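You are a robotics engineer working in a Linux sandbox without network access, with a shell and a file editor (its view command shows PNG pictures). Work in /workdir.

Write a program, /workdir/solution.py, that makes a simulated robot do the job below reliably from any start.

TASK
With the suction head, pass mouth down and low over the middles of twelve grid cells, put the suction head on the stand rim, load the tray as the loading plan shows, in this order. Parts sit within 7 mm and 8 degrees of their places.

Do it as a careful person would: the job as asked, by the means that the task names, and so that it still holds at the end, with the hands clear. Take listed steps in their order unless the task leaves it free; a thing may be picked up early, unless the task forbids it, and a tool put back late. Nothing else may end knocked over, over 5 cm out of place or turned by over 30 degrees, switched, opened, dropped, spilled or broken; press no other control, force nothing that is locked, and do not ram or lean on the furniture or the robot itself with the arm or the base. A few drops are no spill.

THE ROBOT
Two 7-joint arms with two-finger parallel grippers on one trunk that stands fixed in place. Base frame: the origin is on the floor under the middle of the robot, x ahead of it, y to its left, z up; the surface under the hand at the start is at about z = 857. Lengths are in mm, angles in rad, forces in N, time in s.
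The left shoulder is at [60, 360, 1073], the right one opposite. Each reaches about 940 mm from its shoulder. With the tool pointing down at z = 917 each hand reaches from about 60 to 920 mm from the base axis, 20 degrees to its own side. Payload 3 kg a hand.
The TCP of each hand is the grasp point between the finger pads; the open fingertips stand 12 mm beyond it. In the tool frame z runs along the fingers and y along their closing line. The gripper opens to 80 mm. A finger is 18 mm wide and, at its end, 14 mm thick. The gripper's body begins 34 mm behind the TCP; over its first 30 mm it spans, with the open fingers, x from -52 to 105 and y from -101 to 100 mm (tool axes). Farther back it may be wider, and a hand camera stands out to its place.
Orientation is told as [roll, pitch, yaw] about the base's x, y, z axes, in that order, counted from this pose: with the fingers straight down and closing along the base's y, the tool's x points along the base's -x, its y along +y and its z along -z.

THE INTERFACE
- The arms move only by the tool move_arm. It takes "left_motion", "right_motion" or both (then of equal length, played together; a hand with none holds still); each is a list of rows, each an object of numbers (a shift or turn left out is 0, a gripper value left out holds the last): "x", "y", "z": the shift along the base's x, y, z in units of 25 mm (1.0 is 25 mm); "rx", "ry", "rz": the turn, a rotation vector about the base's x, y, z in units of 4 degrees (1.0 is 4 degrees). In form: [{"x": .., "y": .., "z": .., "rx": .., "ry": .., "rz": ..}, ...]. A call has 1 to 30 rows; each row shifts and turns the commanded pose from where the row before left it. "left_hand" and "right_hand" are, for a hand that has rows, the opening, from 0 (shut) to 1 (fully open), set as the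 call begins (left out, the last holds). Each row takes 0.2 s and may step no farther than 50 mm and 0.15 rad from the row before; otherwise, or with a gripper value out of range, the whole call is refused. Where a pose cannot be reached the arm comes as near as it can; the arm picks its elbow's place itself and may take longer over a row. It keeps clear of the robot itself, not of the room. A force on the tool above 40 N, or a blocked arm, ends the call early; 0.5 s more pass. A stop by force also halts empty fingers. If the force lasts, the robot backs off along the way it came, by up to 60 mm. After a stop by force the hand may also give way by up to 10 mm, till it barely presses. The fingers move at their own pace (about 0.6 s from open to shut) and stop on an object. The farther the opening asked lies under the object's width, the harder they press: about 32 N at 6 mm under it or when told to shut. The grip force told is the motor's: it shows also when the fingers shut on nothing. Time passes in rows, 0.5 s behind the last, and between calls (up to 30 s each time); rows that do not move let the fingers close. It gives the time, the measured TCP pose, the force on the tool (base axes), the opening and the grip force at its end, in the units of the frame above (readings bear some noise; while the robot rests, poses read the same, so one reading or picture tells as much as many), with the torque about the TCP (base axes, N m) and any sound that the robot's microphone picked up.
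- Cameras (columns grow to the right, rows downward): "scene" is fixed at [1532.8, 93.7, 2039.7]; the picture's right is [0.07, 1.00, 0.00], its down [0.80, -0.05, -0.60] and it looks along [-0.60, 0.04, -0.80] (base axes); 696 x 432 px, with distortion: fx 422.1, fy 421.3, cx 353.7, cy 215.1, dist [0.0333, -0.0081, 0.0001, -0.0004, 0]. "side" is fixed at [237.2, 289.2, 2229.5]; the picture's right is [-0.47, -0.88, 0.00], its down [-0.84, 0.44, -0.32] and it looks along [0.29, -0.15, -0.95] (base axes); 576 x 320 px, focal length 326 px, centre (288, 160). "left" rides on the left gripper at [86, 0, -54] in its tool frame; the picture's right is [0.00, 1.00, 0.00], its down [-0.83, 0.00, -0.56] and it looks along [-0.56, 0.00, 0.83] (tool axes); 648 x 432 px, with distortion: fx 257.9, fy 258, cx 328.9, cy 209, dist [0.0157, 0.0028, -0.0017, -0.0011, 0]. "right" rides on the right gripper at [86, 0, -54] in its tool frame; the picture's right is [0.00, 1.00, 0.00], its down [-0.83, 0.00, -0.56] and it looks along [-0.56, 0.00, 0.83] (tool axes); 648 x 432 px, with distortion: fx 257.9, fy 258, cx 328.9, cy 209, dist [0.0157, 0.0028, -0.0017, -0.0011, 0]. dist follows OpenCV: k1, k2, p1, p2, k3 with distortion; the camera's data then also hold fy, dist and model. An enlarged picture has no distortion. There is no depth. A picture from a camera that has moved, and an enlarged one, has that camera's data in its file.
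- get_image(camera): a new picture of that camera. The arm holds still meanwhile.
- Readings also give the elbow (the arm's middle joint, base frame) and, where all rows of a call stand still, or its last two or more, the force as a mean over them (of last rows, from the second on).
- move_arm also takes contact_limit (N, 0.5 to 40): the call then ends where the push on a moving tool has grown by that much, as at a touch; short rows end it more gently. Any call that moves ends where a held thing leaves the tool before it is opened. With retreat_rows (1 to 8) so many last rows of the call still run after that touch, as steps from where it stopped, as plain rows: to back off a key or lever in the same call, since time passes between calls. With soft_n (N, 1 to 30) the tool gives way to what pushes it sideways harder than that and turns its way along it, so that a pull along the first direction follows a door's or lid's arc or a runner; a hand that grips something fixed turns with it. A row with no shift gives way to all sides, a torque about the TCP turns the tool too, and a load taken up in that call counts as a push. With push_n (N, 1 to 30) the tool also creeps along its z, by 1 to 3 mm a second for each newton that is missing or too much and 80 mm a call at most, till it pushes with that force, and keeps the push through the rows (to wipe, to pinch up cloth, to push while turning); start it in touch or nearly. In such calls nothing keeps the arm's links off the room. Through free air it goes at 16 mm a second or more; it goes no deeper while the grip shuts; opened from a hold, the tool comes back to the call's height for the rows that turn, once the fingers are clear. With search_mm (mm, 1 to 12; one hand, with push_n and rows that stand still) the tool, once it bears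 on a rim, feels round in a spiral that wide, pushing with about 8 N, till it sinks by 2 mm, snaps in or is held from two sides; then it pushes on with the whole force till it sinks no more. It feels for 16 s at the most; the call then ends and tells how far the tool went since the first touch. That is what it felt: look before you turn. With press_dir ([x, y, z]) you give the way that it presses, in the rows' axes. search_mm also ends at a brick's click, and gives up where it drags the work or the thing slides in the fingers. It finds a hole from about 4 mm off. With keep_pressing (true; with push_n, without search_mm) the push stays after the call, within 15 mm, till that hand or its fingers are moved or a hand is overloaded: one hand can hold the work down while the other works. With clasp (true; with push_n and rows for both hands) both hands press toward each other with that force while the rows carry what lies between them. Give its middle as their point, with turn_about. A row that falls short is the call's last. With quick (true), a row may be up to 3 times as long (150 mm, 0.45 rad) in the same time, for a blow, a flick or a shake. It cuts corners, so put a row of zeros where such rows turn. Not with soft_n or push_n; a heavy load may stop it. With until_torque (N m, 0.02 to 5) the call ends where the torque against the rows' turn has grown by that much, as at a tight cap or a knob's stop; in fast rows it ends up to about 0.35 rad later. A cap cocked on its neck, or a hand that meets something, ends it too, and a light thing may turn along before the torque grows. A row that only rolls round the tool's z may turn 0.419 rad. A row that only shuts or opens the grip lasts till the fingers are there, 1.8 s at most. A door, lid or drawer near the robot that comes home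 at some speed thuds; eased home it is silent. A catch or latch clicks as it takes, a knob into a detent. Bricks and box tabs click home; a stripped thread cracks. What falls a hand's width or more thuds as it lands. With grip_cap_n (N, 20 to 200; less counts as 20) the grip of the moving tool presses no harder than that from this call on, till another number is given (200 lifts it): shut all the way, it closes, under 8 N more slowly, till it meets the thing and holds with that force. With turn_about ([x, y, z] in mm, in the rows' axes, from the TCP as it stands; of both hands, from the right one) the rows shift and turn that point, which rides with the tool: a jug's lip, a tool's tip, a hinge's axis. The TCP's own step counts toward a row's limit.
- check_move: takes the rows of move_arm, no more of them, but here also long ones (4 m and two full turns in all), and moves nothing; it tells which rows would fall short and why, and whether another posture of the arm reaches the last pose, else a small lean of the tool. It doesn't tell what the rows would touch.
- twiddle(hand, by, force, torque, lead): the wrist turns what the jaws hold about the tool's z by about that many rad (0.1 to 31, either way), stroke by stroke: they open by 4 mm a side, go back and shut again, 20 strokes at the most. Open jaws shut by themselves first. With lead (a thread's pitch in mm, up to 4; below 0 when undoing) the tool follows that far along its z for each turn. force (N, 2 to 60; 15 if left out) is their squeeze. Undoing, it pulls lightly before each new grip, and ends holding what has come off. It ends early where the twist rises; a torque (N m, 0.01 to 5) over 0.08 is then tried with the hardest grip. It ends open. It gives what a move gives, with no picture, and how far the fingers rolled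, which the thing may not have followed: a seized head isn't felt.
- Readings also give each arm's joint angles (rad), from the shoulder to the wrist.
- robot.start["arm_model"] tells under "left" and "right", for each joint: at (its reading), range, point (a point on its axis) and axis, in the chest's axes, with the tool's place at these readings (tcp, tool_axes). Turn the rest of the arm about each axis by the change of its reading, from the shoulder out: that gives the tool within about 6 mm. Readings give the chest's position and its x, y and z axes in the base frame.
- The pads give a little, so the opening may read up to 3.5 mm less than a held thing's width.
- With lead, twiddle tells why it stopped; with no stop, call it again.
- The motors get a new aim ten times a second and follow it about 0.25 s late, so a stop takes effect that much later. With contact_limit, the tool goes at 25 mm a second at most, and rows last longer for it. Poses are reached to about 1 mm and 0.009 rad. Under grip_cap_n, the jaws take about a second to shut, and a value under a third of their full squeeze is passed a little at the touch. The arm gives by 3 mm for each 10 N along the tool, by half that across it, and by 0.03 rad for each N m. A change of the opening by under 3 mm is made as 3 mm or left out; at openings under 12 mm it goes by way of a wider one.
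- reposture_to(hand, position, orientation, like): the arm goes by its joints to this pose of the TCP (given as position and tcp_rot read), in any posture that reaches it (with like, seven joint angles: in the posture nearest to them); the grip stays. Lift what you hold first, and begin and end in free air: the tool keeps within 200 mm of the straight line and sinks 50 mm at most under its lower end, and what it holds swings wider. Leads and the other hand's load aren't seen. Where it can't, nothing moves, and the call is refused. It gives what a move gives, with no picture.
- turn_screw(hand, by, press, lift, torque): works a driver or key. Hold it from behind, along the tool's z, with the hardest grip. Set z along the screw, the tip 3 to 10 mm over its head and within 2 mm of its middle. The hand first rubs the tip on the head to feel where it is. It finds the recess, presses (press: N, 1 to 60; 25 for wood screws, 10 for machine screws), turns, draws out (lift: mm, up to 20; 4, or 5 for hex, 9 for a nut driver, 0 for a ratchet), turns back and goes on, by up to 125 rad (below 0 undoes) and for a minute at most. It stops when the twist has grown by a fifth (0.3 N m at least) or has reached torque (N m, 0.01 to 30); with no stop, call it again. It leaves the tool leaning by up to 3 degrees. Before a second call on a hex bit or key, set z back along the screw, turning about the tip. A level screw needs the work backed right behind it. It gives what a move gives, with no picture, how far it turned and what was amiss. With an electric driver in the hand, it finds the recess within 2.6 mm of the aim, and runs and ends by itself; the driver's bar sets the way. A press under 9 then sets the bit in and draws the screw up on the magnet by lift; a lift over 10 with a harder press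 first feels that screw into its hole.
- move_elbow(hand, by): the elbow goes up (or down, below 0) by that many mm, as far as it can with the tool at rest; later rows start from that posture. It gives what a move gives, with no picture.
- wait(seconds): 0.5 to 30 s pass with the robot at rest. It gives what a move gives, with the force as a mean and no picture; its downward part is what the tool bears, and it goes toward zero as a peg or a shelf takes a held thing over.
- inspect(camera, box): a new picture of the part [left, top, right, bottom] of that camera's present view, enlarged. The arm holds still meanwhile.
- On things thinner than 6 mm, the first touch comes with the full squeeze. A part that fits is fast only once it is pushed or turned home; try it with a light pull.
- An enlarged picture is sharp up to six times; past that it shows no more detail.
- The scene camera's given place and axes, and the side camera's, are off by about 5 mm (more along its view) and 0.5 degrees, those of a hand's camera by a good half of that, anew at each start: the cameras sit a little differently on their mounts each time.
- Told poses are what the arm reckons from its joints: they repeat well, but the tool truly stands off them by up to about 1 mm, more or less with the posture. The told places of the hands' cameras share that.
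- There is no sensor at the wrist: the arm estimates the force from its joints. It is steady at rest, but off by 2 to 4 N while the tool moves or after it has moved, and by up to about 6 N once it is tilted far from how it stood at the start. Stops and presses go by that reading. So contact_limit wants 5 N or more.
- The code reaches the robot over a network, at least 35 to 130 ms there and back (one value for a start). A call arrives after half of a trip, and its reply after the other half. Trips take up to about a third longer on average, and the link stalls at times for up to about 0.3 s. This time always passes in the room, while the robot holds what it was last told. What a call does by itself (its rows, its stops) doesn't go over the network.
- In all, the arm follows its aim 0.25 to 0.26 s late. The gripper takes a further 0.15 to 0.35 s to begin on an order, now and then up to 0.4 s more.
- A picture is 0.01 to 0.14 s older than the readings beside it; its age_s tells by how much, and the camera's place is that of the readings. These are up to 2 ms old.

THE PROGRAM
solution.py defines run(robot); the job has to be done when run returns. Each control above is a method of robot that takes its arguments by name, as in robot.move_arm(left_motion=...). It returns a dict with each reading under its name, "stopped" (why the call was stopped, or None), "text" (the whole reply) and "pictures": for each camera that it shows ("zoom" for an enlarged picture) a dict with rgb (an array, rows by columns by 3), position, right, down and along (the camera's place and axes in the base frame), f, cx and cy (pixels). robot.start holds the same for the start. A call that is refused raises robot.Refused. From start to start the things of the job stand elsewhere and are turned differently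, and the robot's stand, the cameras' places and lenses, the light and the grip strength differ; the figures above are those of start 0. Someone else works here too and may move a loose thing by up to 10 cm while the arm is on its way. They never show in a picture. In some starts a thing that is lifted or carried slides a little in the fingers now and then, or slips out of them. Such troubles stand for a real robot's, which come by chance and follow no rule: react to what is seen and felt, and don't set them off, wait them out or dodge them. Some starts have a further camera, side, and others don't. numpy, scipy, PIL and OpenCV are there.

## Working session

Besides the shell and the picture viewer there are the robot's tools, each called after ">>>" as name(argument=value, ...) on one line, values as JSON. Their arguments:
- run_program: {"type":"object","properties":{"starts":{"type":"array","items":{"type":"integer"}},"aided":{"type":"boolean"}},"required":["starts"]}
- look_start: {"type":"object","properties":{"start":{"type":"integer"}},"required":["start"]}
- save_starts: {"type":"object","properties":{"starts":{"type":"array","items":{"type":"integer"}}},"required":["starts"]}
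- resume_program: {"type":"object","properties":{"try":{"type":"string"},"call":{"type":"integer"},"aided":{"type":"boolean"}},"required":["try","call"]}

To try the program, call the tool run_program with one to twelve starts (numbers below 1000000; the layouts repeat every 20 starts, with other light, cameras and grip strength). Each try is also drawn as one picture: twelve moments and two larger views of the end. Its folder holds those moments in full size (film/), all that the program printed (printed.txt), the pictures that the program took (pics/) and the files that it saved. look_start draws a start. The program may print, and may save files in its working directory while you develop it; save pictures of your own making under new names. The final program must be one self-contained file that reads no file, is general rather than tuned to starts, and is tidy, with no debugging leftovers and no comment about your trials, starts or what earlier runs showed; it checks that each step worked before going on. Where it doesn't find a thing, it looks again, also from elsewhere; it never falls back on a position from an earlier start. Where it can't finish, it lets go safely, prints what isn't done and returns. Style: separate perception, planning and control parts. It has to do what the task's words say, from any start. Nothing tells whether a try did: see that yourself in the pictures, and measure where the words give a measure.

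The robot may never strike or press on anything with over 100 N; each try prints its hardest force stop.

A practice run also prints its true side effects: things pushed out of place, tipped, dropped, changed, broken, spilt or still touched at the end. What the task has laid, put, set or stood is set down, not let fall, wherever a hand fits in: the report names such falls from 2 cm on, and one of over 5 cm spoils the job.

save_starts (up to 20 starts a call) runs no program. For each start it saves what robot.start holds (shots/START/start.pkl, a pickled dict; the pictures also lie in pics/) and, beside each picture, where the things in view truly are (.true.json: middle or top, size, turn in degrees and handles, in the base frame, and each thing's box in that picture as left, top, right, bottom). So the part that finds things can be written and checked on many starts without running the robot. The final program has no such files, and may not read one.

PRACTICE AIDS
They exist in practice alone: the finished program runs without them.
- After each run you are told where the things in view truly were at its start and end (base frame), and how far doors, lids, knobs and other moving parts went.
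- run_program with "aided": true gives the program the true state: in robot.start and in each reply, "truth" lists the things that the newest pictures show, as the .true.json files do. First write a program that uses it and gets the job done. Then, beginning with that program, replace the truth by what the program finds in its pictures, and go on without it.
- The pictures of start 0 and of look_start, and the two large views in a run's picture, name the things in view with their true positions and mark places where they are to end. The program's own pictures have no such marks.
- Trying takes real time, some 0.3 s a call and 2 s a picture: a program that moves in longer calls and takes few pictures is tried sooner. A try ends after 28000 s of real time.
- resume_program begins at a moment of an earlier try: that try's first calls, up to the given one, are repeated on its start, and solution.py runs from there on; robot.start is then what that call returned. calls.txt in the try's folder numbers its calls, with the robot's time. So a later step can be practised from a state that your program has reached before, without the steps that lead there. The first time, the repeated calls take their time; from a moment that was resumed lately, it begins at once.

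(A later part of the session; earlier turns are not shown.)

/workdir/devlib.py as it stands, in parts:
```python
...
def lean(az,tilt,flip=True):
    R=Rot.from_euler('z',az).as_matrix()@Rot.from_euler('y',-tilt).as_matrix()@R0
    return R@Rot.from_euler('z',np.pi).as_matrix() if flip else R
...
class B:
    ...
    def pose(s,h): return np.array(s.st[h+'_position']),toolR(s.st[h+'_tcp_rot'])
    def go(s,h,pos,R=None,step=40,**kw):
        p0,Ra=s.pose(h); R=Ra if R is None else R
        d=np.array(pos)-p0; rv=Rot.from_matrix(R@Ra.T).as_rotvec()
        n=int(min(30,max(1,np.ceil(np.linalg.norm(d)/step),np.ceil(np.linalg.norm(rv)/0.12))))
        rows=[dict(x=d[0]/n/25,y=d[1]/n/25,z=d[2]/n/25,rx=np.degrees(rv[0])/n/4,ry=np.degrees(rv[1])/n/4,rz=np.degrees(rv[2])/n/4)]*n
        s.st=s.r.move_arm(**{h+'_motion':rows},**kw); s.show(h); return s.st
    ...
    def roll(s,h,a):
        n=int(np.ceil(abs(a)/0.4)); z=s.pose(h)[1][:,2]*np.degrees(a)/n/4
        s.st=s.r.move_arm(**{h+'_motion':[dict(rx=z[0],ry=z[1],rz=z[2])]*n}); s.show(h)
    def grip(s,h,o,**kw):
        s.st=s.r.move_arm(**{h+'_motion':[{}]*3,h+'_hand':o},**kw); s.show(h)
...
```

```bash
cd /workdir; cat > body.py <<'E'
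def run(robot):
    b=B(robot); T=robot.start['truth']
    show=b.show
    b.show=lambda h:(show(h) if b.st['stopped'] and 'as was asked' not in b.st['stopped'] or 'sound' in b.st['text'] or 'reach' in b.st['text'] else None)
    g=[t for t in T if 'grid' in t['name']][0]['centre']; gy=g[1]
    al=[t['centre'] for t in T if 'blank' in t['name']]
    b.go('right',[400,-500,1150])
    b.go('left',[560,300,1150]); b.roll('left',3.14); b.grip('left',0.65)
    def see(near,tag):
        r=robot.get_image(camera='left'); c=[t for t in r['truth'] if 'blank' in t['name']]
        if not c: print(tag,'none'); return None
        t=min(c,key=lambda t:np.linalg.norm(np.array(t['centre'])-near))
        print(tag,'t',r['time_s'],(np.array(t['centre'])-near).round(1),t['tilt'],'gap',b.st['left_finger_gap'],b.st['left_finger_force'],b.st['left_contact_force'])
        return np.array(t['centre'])
    cells=[(x,gy+y) for y in (-32.5,32,97) for x in (771.5,704,636.5)]
    rad=lambda p:np.arctan2(p[1]-360,p[0]-60)
    for p,c in zip(al,cells):
        p=np.array(p)
        if p[1]>gy+560: continue
        R=lean(rad(p),0.5)
        b.go('left',[*b.pose('left')[0][:2],1020]); b.go('left',p+[0,0,110],R); q=see(p,'LOOK')
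        if q is None: continue
        p=q
        b.go('left',p+[0,0,70],R);b.go('left',p+[0,0,29],R); b.grip('left',0); b.go('left',p+[0,0,105],R)
        see(b.pose('left')[0]-[0,0,29],'  lifted')
        c=np.array([*c,0]); R=lean(rad(c),0.5)
        b.go('left',c+[0,0,1005],R); b.go('left',c+[0,0,915],R); see(b.pose('left')[0]-[0,0,29],'  above')
        b.go('left',c+[0,0,872],R); b.go('left',c+[0,0,852],R,step=2,contact_limit=6); print('  z',b.pose('left')[0][2])
        b.grip('left',0.65); b.go('left',c+[0,0,930],R)
E
cat devlib.py body.py > solution.py
```

```text
(no output)
```

>>> run_program(starts=[1,2,3,5,6,7], aided=true)

```text
start 1: the program crashed; ended at 12 s after 7 calls; force stops 0; side effects: none; picture: runs/009_start1/film.png
truly, at the start (base frame, mm): suction head middle [783.0, -246.0, 890.0], turned 8.0 degrees; steel cell grid middle [802.0, 2.0, 817.0], turned -90.0 degrees; stand rim top [850.0, -272.0, 860.0], turned -90.0 degrees; aluminium blank middle [755.0, 576.0, 900.0], turned 71.0 degrees; aluminium blank middle [529.0, 492.0, 903.0], turned 73.0 degrees; aluminium blank middle [858.0, 472.0, 900.0], turned -105.0 degrees; aluminium blank middle [742.0, 362.0, 900.0], turned -64.0 degrees; aluminium blank middle [800.0, 465.0, 900.0], turned 83.0 degrees; aluminium blank middle [819.0, 401.0, 900.0], turned 57.0 degrees; brass blank middle [690.0, 557.0, 900.0], turned -108.0 degrees; brass blank middle [516.0, 583.0, 900.0], turned -121.0 degrees; machined bush middle [424.0, -606.0, 899.0], turned -111.0 degrees; machined bush middle [484.0, -621.0, 899.0], turned -71.0 degrees; machined bush middle [746.0, -636.0, 899.0], turned -158.0 degrees; vent button middle [783.0, -246.0, 922.0], slid to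 -0.0 (shut 0.0, open 3.0); square cover plate middle [515.0, 385.0, 871.0], turned -88.0 degrees
truly, at the end (base frame, mm): suction head middle [783.0, -246.0, 890.0], turned 8.0 degrees; steel cell grid middle [802.0, 2.0, 817.0], turned -90.0 degrees; stand rim top [850.0, -272.0, 860.0], turned -90.0 degrees; aluminium blank middle [755.0, 576.0, 900.0], turned 71.0 degrees; aluminium blank middle [529.0, 492.0, 903.0], turned 73.0 degrees; aluminium blank middle [858.0, 472.0, 900.0], turned -105.0 degrees; aluminium blank middle [742.0, 362.0, 900.0], turned -64.0 degrees; aluminium blank middle [800.0, 465.0, 900.0], turned 83.0 degrees; aluminium blank middle [819.0, 401.0, 900.0], turned 57.0 degrees; brass blank middle [690.0, 557.0, 900.0], turned -108.0 degrees; brass blank middle [516.0, 583.0, 900.0], turned -121.0 degrees; machined bush middle [424.0, -606.0, 899.0], turned -111.0 degrees; machined bush middle [484.0, -621.0, 899.0], turned -71.0 degrees; machined bush middle [746.0, -636.0, 899.0], turned -158.0 degrees; square cover plate middle [497.0, 483.0, 871.0], turned -80.0 degrees; square cover plate middle [515.0, 385.0, 871.0], turned -88.0 degrees
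truly, parts that move: vent button slides from 0 (shut) to 3 (open) mm: -0 at the start, -0 to -0 on the way, -0 at the end
Traceback (most recent call last):
  File "solution.py", line 49, in run
    b.go('left',[*b.pose('left')[0][:2],1020]); b.go('left',p+[0,0,110],R); q=see(p,'LOOK')
                                                                              ~~~^^^^^^^^^^
  File "solution.py", line 41, in see
    print(tag,'t',r['time_s'],(np.array(t['centre'])-near).round(1),t['tilt'],'gap',b.st['left_finger_gap'],b.st['left_finger_force'],b.st['left_contact_force'])
                  ~^^^^^^^^^^
KeyError: 'time_s'

start 2: the program crashed; ended at 10 s after 7 calls; force stops 0; side effects: none; picture: runs/009_start2/film.png
truly, at the start (base frame, mm): suction head middle [724.0, -238.0, 890.0], turned -65.0 degrees; steel cell grid middle [802.0, 2.0, 817.0], turned -90.0 degrees; stand rim top [850.0, -272.0, 860.0], turned -90.0 degrees; aluminium blank middle [793.0, 341.0, 900.0], turned 46.0 degrees; aluminium blank middle [698.0, 604.0, 900.0], turned -120.0 degrees; aluminium blank middle [808.0, 530.0, 900.0], turned -162.0 degrees; aluminium blank middle [508.0, 464.0, 902.0], turned 140.0 degrees; aluminium blank middle [487.0, 539.0, 903.0], turned 30.0 degrees; aluminium blank middle [611.0, 336.0, 900.0], turned -61.0 degrees; brass blank middle [830.0, 597.0, 900.0], turned 48.0 degrees; brass blank middle [851.0, 456.0, 900.0], turned -91.0 degrees; machined bush middle [413.0, -636.0, 899.0], turned -152.0 degrees; machined bush middle [414.0, -709.0, 899.0], turned -164.0 degrees; machined bush middle [494.0, -601.0, 899.0], turned -75.0 degrees; vent button middle [724.0, -238.0, 922.0], slid to -0.0 (shut 0.0, open 3.0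); square cover plate middle [515.0, 385.0, 871.0], turned -88.0 degrees
truly, at the end (base frame, mm): suction head middle [724.0, -238.0, 890.0], turned -65.0 degrees; steel cell grid middle [802.0, 2.0, 817.0], turned -90.0 degrees; stand rim top [850.0, -272.0, 860.0], turned -90.0 degrees; aluminium blank middle [793.0, 341.0, 900.0], turned 46.0 degrees; aluminium blank middle [698.0, 604.0, 900.0], turned -120.0 degrees; aluminium blank middle [808.0, 530.0, 900.0], turned -162.0 degrees; aluminium blank middle [508.0, 464.0, 902.0], turned 140.0 degrees; aluminium blank middle [487.0, 539.0, 903.0], turned 30.0 degrees; aluminium blank middle [611.0, 336.0, 900.0], turned -61.0 degrees; brass blank middle [830.0, 597.0, 900.0], turned 48.0 degrees; brass blank middle [851.0, 456.0, 900.0], turned -91.0 degrees; machined bush middle [413.0, -636.0, 899.0], turned -152.0 degrees; machined bush middle [414.0, -709.0, 899.0], turned -164.0 degrees; machined bush middle [494.0, -601.0, 899.0], turned -75.0 degrees; blank carrier middle [670.0, 445.0, 876.0], turned -90.0 degrees; square cover plate middle [524.0, -490.0, 871.0], turned -94.0 degrees
truly, parts that move: vent button slides from 0 (shut) to 3 (open) mm: -0 at the start, -0 to -0 on the way, -0 at the end
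Traceback (most recent call last):
  File "solution.py", line 49, in run
    b.go('left',[*b.pose('left')[0][:2],1020]); b.go('left',p+[0,0,110],R); q=see(p,'LOOK')
                                                                              ~~~^^^^^^^^^^
  File "solution.py", line 41, in see
    print(tag,'t',r['time_s'],(np.array(t['centre'])-near).round(1),t['tilt'],'gap',b.st['left_finger_gap'],b.st['left_finger_force'],b.st['left_contact_force'])
                  ~^^^^^^^^^^
KeyError: 'time_s'

start 3: the program crashed; ended at 13 s after 7 calls; force stops 0; side effects: none; picture: runs/009_start3/film.png
truly, at the start (base frame, mm): suction head middle [789.0, -189.0, 890.0], turned -104.0 degrees; steel cell grid middle [802.0, 51.0, 817.0], turned -90.0 degrees; stand rim top [850.0, -222.0, 860.0], turned -90.0 degrees; aluminium blank middle [594.0, 594.0, 900.0], turned 108.0 degrees; aluminium blank middle [827.0, 450.0, 900.0], turned -123.0 degrees; aluminium blank middle [534.0, 454.0, 903.0], turned 136.0 degrees; aluminium blank middle [898.0, 484.0, 900.0], turned 151.0 degrees; aluminium blank middle [825.0, 562.0, 900.0], turned -77.0 degrees; aluminium blank middle [754.0, 387.0, 900.0], turned -174.0 degrees; brass blank middle [711.0, 653.0, 900.0], turned 22.0 degrees; brass blank middle [805.0, 636.0, 900.0], turned -142.0 degrees; machined bush middle [438.0, -558.0, 899.0], turned 40.0 degrees; machined bush middle [515.0, -626.0, 902.0], turned -88.0 degrees; machined bush middle [529.0, -553.0, 899.0], turned 38.0 degrees; vent button middle [789.0, -189.0, 922.0], slid to -0.0 (shut 0.0, open 3.0); square cover plate middle [522.0, -335.0, 871.0], turned -89.0 degrees
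truly, at the end (base frame, mm): suction head middle [789.0, -189.0, 890.0], turned -104.0 degrees; steel cell grid middle [802.0, 51.0, 817.0], turned -90.0 degrees; stand rim top [850.0, -222.0, 860.0], turned -90.0 degrees; aluminium blank middle [594.0, 594.0, 900.0], turned 108.0 degrees; aluminium blank middle [827.0, 450.0, 900.0], turned -123.0 degrees; aluminium blank middle [534.0, 454.0, 903.0], turned 136.0 degrees; aluminium blank middle [898.0, 484.0, 900.0], turned 151.0 degrees; aluminium blank middle [825.0, 562.0, 900.0], turned -77.0 degrees; aluminium blank middle [754.0, 387.0, 900.0], turned -174.0 degrees; brass blank middle [711.0, 653.0, 900.0], turned 22.0 degrees; brass blank middle [805.0, 636.0, 900.0], turned -142.0 degrees; machined bush middle [438.0, -558.0, 899.0], turned 40.0 degrees; machined bush middle [515.0, -626.0, 902.0], turned -88.0 degrees; machined bush middle [529.0, -553.0, 899.0], turned 38.0 degrees; square cover plate middle [517.0, 535.0, 871.0], turned -93.0 degrees; blank carrier middle [670.0, 495.0, 876.0], turned -90.0 degrees
truly, parts that move: vent button slides from 0 (shut) to 3 (open) mm: -0 at the start, -0 to -0 on the way, -0 at the end
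Traceback (most recent call last):
  File "solution.py", line 49, in run
    b.go('left',[*b.pose('left')[0][:2],1020]); b.go('left',p+[0,0,110],R); q=see(p,'LOOK')
                                                                              ~~~^^^^^^^^^^
  File "solution.py", line 41, in see
    print(tag,'t',r['time_s'],(np.array(t['centre'])-near).round(1),t['tilt'],'gap',b.st['left_finger_gap'],b.st['left_finger_force'],b.st['left_contact_force'])
                  ~^^^^^^^^^^
KeyError: 'time_s'

start 5: the program crashed; ended at 11 s after 7 calls; force stops 0; side effects: none; picture: runs/009_start5/film.png
truly, at the start (base frame, mm): suction head middle [625.0, -263.0, 890.0], turned 23.0 degrees; steel cell grid middle [802.0, 2.0, 817.0], turned -90.0 degrees; stand rim top [850.0, -272.0, 860.0], turned -90.0 degrees; aluminium blank middle [534.0, 469.0, 903.0], turned 39.0 degrees; aluminium blank middle [492.0, 364.0, 903.0], turned -109.0 degrees; aluminium blank middle [818.0, 471.0, 900.0], turned -151.0 degrees; aluminium blank middle [736.0, 345.0, 900.0], turned 81.0 degrees; aluminium blank middle [585.0, 611.0, 900.0], turned 92.0 degrees; aluminium blank middle [832.0, 570.0, 900.0], turned -163.0 degrees; brass blank middle [836.0, 408.0, 900.0], turned 164.0 degrees; brass blank middle [749.0, 546.0, 900.0], turned 93.0 degrees; machined bush middle [372.0, -668.0, 899.0], turned 35.0 degrees; machined bush middle [451.0, -663.0, 899.0], turned 122.0 degrees; machined bush middle [603.0, -663.0, 902.0], turned -82.0 degrees; vent button middle [625.0, -263.0, 922.0], slid to -0.0 (shut 0.0, open 3.0); square cover plate middle [489.0, 382.0, 871.0], turned -84.0 degrees
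truly, at the end (base frame, mm): suction head middle [625.0, -263.0, 890.0], turned 23.0 degrees; steel cell grid middle [802.0, 2.0, 817.0], turned -90.0 degrees; stand rim top [850.0, -272.0, 860.0], turned -90.0 degrees; aluminium blank middle [534.0, 469.0, 903.0], turned 39.0 degrees; aluminium blank middle [492.0, 364.0, 903.0], turned -109.0 degrees; aluminium blank middle [818.0, 471.0, 900.0], turned -151.0 degrees; aluminium blank middle [736.0, 345.0, 900.0], turned 81.0 degrees; aluminium blank middle [585.0, 611.0, 900.0], turned 92.0 degrees; aluminium blank middle [832.0, 570.0, 900.0], turned -163.0 degrees; brass blank middle [836.0, 408.0, 900.0], turned 164.0 degrees; brass blank middle [749.0, 546.0, 900.0], turned 93.0 degrees; machined bush middle [372.0, -668.0, 899.0], turned 35.0 degrees; machined bush middle [451.0, -663.0, 899.0], turned 122.0 degrees; machined bush middle [603.0, -663.0, 902.0], turned -82.0 degrees; square cover plate middle [507.0, 502.0, 871.0], turned -96.0 degrees; square cover plate middle [489.0, 382.0, 871.0], turned -84.0 degrees
truly, parts that move: vent button slides from 0 (shut) to 3 (open) mm: -0 at the start, -0 to -0 on the way, -0 at the end
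Traceback (most recent call last):
  File "solution.py", line 49, in run
    b.go('left',[*b.pose('left')[0][:2],1020]); b.go('left',p+[0,0,110],R); q=see(p,'LOOK')
                                                                              ~~~^^^^^^^^^^
  File "solution.py", line 41, in see
    print(tag,'t',r['time_s'],(np.array(t['centre'])-near).round(1),t['tilt'],'gap',b.st['left_finger_gap'],b.st['left_finger_force'],b.st['left_contact_force'])
                  ~^^^^^^^^^^
KeyError: 'time_s'

start 6: the program crashed; ended at 12 s after 7 calls; force stops 0; side effects: none; picture: runs/009_start6/film.png
truly, at the start (base frame, mm): suction head middle [665.0, -259.0, 890.0], turned -99.0 degrees; steel cell grid middle [802.0, 51.0, 817.0], turned -90.0 degrees; stand rim top [850.0, -222.0, 860.0], turned -90.0 degrees; aluminium blank middle [823.0, 521.0, 900.0], turned 70.0 degrees; aluminium blank middle [487.0, 536.0, 903.0], turned -2.0 degrees; aluminium blank middle [775.0, 630.0, 900.0], turned -127.0 degrees; aluminium blank middle [750.0, 407.0, 900.0], turned 65.0 degrees; aluminium blank middle [497.0, 426.0, 903.0], turned -175.0 degrees; aluminium blank middle [874.0, 457.0, 900.0], turned 89.0 degrees; brass blank middle [837.0, 659.0, 900.0], turned 156.0 degrees; brass blank middle [696.0, 623.0, 900.0], turned -134.0 degrees; machined bush middle [480.0, -708.0, 899.0], turned -55.0 degrees; machined bush middle [430.0, -572.0, 899.0], turned 11.0 degrees; machined bush middle [415.0, -645.0, 899.0], turned 79.0 degrees; vent button middle [665.0, -259.0, 922.0], slid to -0.0 (shut 0.0, open 3.0); square cover plate middle [522.0, -335.0, 871.0], turned -89.0 degrees
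truly, at the end (base frame, mm): suction head middle [665.0, -259.0, 890.0], turned -99.0 degrees; steel cell grid middle [802.0, 51.0, 817.0], turned -90.0 degrees; stand rim top [850.0, -222.0, 860.0], turned -90.0 degrees; aluminium blank middle [823.0, 521.0, 900.0], turned 70.0 degrees; aluminium blank middle [487.0, 536.0, 903.0], turned -2.0 degrees; aluminium blank middle [775.0, 630.0, 900.0], turned -127.0 degrees; aluminium blank middle [750.0, 407.0, 900.0], turned 65.0 degrees; aluminium blank middle [497.0, 426.0, 903.0], turned -175.0 degrees; aluminium blank middle [874.0, 457.0, 900.0], turned 89.0 degrees; brass blank middle [837.0, 659.0, 900.0], turned 156.0 degrees; brass blank middle [696.0, 623.0, 900.0], turned -134.0 degrees; machined bush middle [480.0, -708.0, 899.0], turned -55.0 degrees; machined bush middle [430.0, -572.0, 899.0], turned 11.0 degrees; machined bush middle [415.0, -645.0, 899.0], turned 79.0 degrees; blank carrier middle [670.0, 495.0, 876.0], turned -90.0 degrees; gauge carriage middle [723.0, 768.0, 1031.0], slid to 0.0 (shut 0.0, open 85.0)
truly, parts that move: vent button slides from 0 (shut) to 3 (open) mm: -0 at the start, -0 to -0 on the way, -0 at the end; gauge carriage slides from 0 (shut) to 85 (open) mm: 0 at the start, 0 to 0 on the way, 0 at the end
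Traceback (most recent call last):
  File "solution.py", line 49, in run
    b.go('left',[*b.pose('left')[0][:2],1020]); b.go('left',p+[0,0,110],R); q=see(p,'LOOK')
                                                                              ~~~^^^^^^^^^^
  File "solution.py", line 41, in see
    print(tag,'t',r['time_s'],(np.array(t['centre'])-near).round(1),t['tilt'],'gap',b.st['left_finger_gap'],b.st['left_finger_force'],b.st['left_contact_force'])
                  ~^^^^^^^^^^
KeyError: 'time_s'

start 7: the program crashed; ended at 11 s after 7 calls; force stops 0; side effects: none; picture: runs/009_start7/film.png
truly, at the start (base frame, mm): suction head middle [675.0, -248.0, 890.0], turned -43.0 degrees; steel cell grid middle [802.0, 1.0, 817.0], turned -90.0 degrees; stand rim top [850.0, -272.0, 860.0], turned -90.0 degrees; aluminium blank middle [656.0, 360.0, 900.0], turned -129.0 degrees; aluminium blank middle [868.0, 454.0, 900.0], turned -59.0 degrees; aluminium blank middle [479.0, 341.0, 902.0], turned 143.0 degrees; aluminium blank middle [810.0, 406.0, 900.0], turned 91.0 degrees; aluminium blank middle [814.0, 540.0, 900.0], turned 13.0 degrees; aluminium blank middle [810.0, 464.0, 900.0], turned 179.0 degrees; brass blank middle [753.0, 601.0, 900.0], turned -25.0 degrees; brass blank middle [617.0, 595.0, 900.0], turned 126.0 degrees; machined bush middle [438.0, -634.0, 899.0], turned -103.0 degrees; machined bush middle [354.0, -695.0, 899.0], turned -62.0 degrees; machined bush middle [727.0, -649.0, 899.0], turned -131.0 degrees; vent button middle [675.0, -248.0, 922.0], slid to -0.0 (shut 0.0, open 3.0); square cover plate middle [522.0, -385.0, 871.0], turned -89.0 degrees
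truly, at the end (base frame, mm): suction head middle [675.0, -248.0, 890.0], turned -43.0 degrees; steel cell grid middle [802.0, 1.0, 817.0], turned -90.0 degrees; stand rim top [850.0, -272.0, 860.0], turned -90.0 degrees; aluminium blank middle [656.0, 360.0, 900.0], turned -129.0 degrees; aluminium blank middle [868.0, 454.0, 900.0], turned -59.0 degrees; aluminium blank middle [479.0, 341.0, 902.0], turned 143.0 degrees; aluminium blank middle [810.0, 406.0, 900.0], turned 91.0 degrees; aluminium blank middle [814.0, 540.0, 900.0], turned 13.0 degrees; aluminium blank middle [810.0, 464.0, 900.0], turned 179.0 degrees; brass blank middle [753.0, 601.0, 900.0], turned -25.0 degrees; brass blank middle [617.0, 595.0, 900.0], turned 126.0 degrees; machined bush middle [438.0, -634.0, 899.0], turned -103.0 degrees; machined bush middle [354.0, -695.0, 899.0], turned -62.0 degrees; machined bush middle [727.0, -649.0, 899.0], turned -131.0 degrees; blank carrier middle [670.0, 445.0, 876.0], turned -90.0 degrees; square cover plate middle [516.0, 382.0, 871.0], turned -92.0 degrees
truly, parts that move: vent button slides from 0 (shut) to 3 (open) mm: -0 at the start, -0 to -0 on the way, -0 at the end
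Traceback (most recent call last):
  File "solution.py", line 49, in run
    b.go('left',[*b.pose('left')[0][:2],1020]); b.go('left',p+[0,0,110],R); q=see(p,'LOOK')
                                                                              ~~~^^^^^^^^^^
  File "solution.py", line 41, in see
    print(tag,'t',r['time_s'],(np.array(t['centre'])-near).round(1),t['tilt'],'gap',b.st['left_finger_gap'],b.st['left_finger_force'],b.st['left_contact_force'])
                  ~^^^^^^^^^^
KeyError: 'time_s'
```

```bash
cd /workdir; sed -i "s/r\['time_s'\]/b.st['time_s']/" body.py; cat devlib.py body.py > solution.py
```

```text
(no output)
```

>>> run_program(starts=[1], aided=true)

```text
start 1: the program ran to its end; ended at 135 s after 94 calls; force stops 0; side effects: none; picture: runs/010_start1/film.png
truly, at the start (base frame, mm): suction head middle [783.0, -246.0, 890.0], turned 8.0 degrees; steel cell grid middle [802.0, 2.0, 817.0], turned -90.0 degrees; stand rim top [850.0, -272.0, 860.0], turned -90.0 degrees; aluminium blank middle [755.0, 576.0, 900.0], turned 71.0 degrees; aluminium blank middle [529.0, 492.0, 903.0], turned 73.0 degrees; aluminium blank middle [858.0, 472.0, 900.0], turned -105.0 degrees; aluminium blank middle [742.0, 362.0, 900.0], turned -64.0 degrees; aluminium blank middle [800.0, 465.0, 900.0], turned 83.0 degrees; aluminium blank middle [819.0, 401.0, 900.0], turned 57.0 degrees; brass blank middle [690.0, 557.0, 900.0], turned -108.0 degrees; brass blank middle [516.0, 583.0, 900.0], turned -121.0 degrees; machined bush middle [424.0, -606.0, 899.0], turned -111.0 degrees; machined bush middle [484.0, -621.0, 899.0], turned -71.0 degrees; machined bush middle [746.0, -636.0, 899.0], turned -158.0 degrees; vent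 button middle [783.0, -246.0, 922.0], slid to -0.0 (shut 0.0, open 3.0); square cover plate middle [515.0, 385.0, 871.0], turned -88.0 degrees
truly, at the end (base frame, mm): suction head middle [783.0, -246.0, 890.0], turned 8.0 degrees; steel cell grid middle [804.0, 2.0, 817.0], turned -90.0 degrees; stand rim top [850.0, -272.0, 860.0], turned -90.0 degrees; aluminium blank middle [755.0, 576.0, 900.0], turned 71.0 degrees; aluminium blank middle [704.0, -31.0, 825.0], turned 27.0 degrees; aluminium blank middle [636.0, -30.0, 825.0], turned -147.0 degrees; aluminium blank middle [772.0, 34.0, 825.0], turned -90.0 degrees; aluminium blank middle [705.0, 33.0, 825.0], turned 48.0 degrees; aluminium blank middle [637.0, 33.0, 825.0], turned 25.0 degrees; brass blank middle [772.0, 97.0, 825.0], turned -146.0 degrees; brass blank middle [516.0, 583.0, 900.0], turned -121.0 degrees; machined bush middle [424.0, -606.0, 899.0], turned -111.0 degrees; machined bush middle [484.0, -621.0, 899.0], turned -71.0 degrees; machined bush middle [746.0, -636.0, 899.0], turned -158.0 degrees; sliding carrier plate middle [780.0, 6.0, 826.0], slid to 0.0 (shut 0.0, open 240.0); steel parts tray middle [801.0, 1.0, 812.0], turned -90.0 degrees
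truly, parts that move: vent button slides from 0 (shut) to 3 (open) mm: -0 at the start, -0 to -0 on the way, -0 at the end; sliding carrier plate slides from 0 (shut) to 240 (open) mm: 0 at the start, 0 to 0 on the way, 0 at the end; gauge carriage slides from 0 (shut) to 85 (open) mm: 0 at the start, 0 to 0 on the way, 0 at the end; gauge plunger slides from 0 (shut) to 25 (open) mm: -0 at the start, -0 to -0 on the way, -0 at the end
LOOK t 11.4 [0. 0. 0.] 0 gap 52.0 0.0 [1.0, -3.1, 1.9]
  lifted t 16.9 [ 0.1 -0.5  0.1] 1 gap 34.4 41.2 [0.5, -3.1, -0.6]
  above t 21.8 [-0.5 -0.5 -1.4] 0 gap 34.4 40.9 [-0.7, 0.0, -1.0]
  z 854.8
LOOK t 34.7 [0. 0. 0.] 0 gap 52.4 0.1 [2.1, 0.5, 1.2]
  lifted t 40.5 [-0.3 -0.2  0.6] 0 gap 34.3 40.7 [1.2, -1.0, -1.0]
  above t 45.6 [ 0.3 -0.1 -0.2] 0 gap 34.3 40.9 [0.6, 0.0, -0.5]
  z 854.0
LOOK t 57.4 [0. 0. 0.] 0 gap 52.2 0.0 [1.8, -1.1, 0.8]
  lifted t 62.3 [ 0.5  0.  -0.7] 0 gap 34.2 41.1 [1.2, -0.2, -1.6]
  above t 66.2 [ 0.7 -1.  -0.9] 0 gap 34.2 40.9 [0.1, 0.0, -0.8]
  z 854.9
LOOK t 77.6 [0. 0. 0.] 0 gap 52.2 0.0 [0.3, -1.4, 0.8]
  lifted t 82.5 [ 0.9 -0.8  1.5] 0 gap 34.4 40.7 [0.8, -1.2, -1.6]
  above t 87.0 [ 0.4 -0.9  0.7] 0 gap 34.4 41.0 [0.1, -1.0, -1.6]
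  z 853.9
LOOK t 98.2 [0. 0. 0.] 0 gap 52.4 0.0 [1.0, -2.1, 1.0]
  lifted t 103.2 [ 0.6 -0.4  0.4] 0 gap 34.4 41.1 [1.1, -1.1, -1.8]
  above t 107.5 [ 0.5 -0.2  0.2] 0 gap 34.4 41.0 [0.7, -1.9, -1.2]
  z 853.8
LOOK t 119.0 [0. 0. 0.] 0 gap 52.4 0.0 [2.4, -1.9, 1.3]
  lifted t 124.1 [-0.3 -0.6  0.3] 0 gap 34.6 40.7 [1.1, -2.3, -3.4]
  above t 128.6 [-0.6  0.1  0.1] 0 gap 34.6 40.4 [-0.3, -2.0, -3.9]
  z 854.9
```

```bash
cd /workdir; sed -i "s/b.go('left',c+\[0,0,872\],R); b.go('left',c+\[0,0,852\],R,step=2,contact_limit=6)/b.go('left',c+[0,0,856],R,step=15)/; s/        see(b.pose('left')\[0\]-\[0,0,29\],'  lifted')/        pass/; s/b.go('left',p+\[0,0,70\],R);//" body.py; cat devlib.py body.py > solution.py
```

```text
(no output)
```

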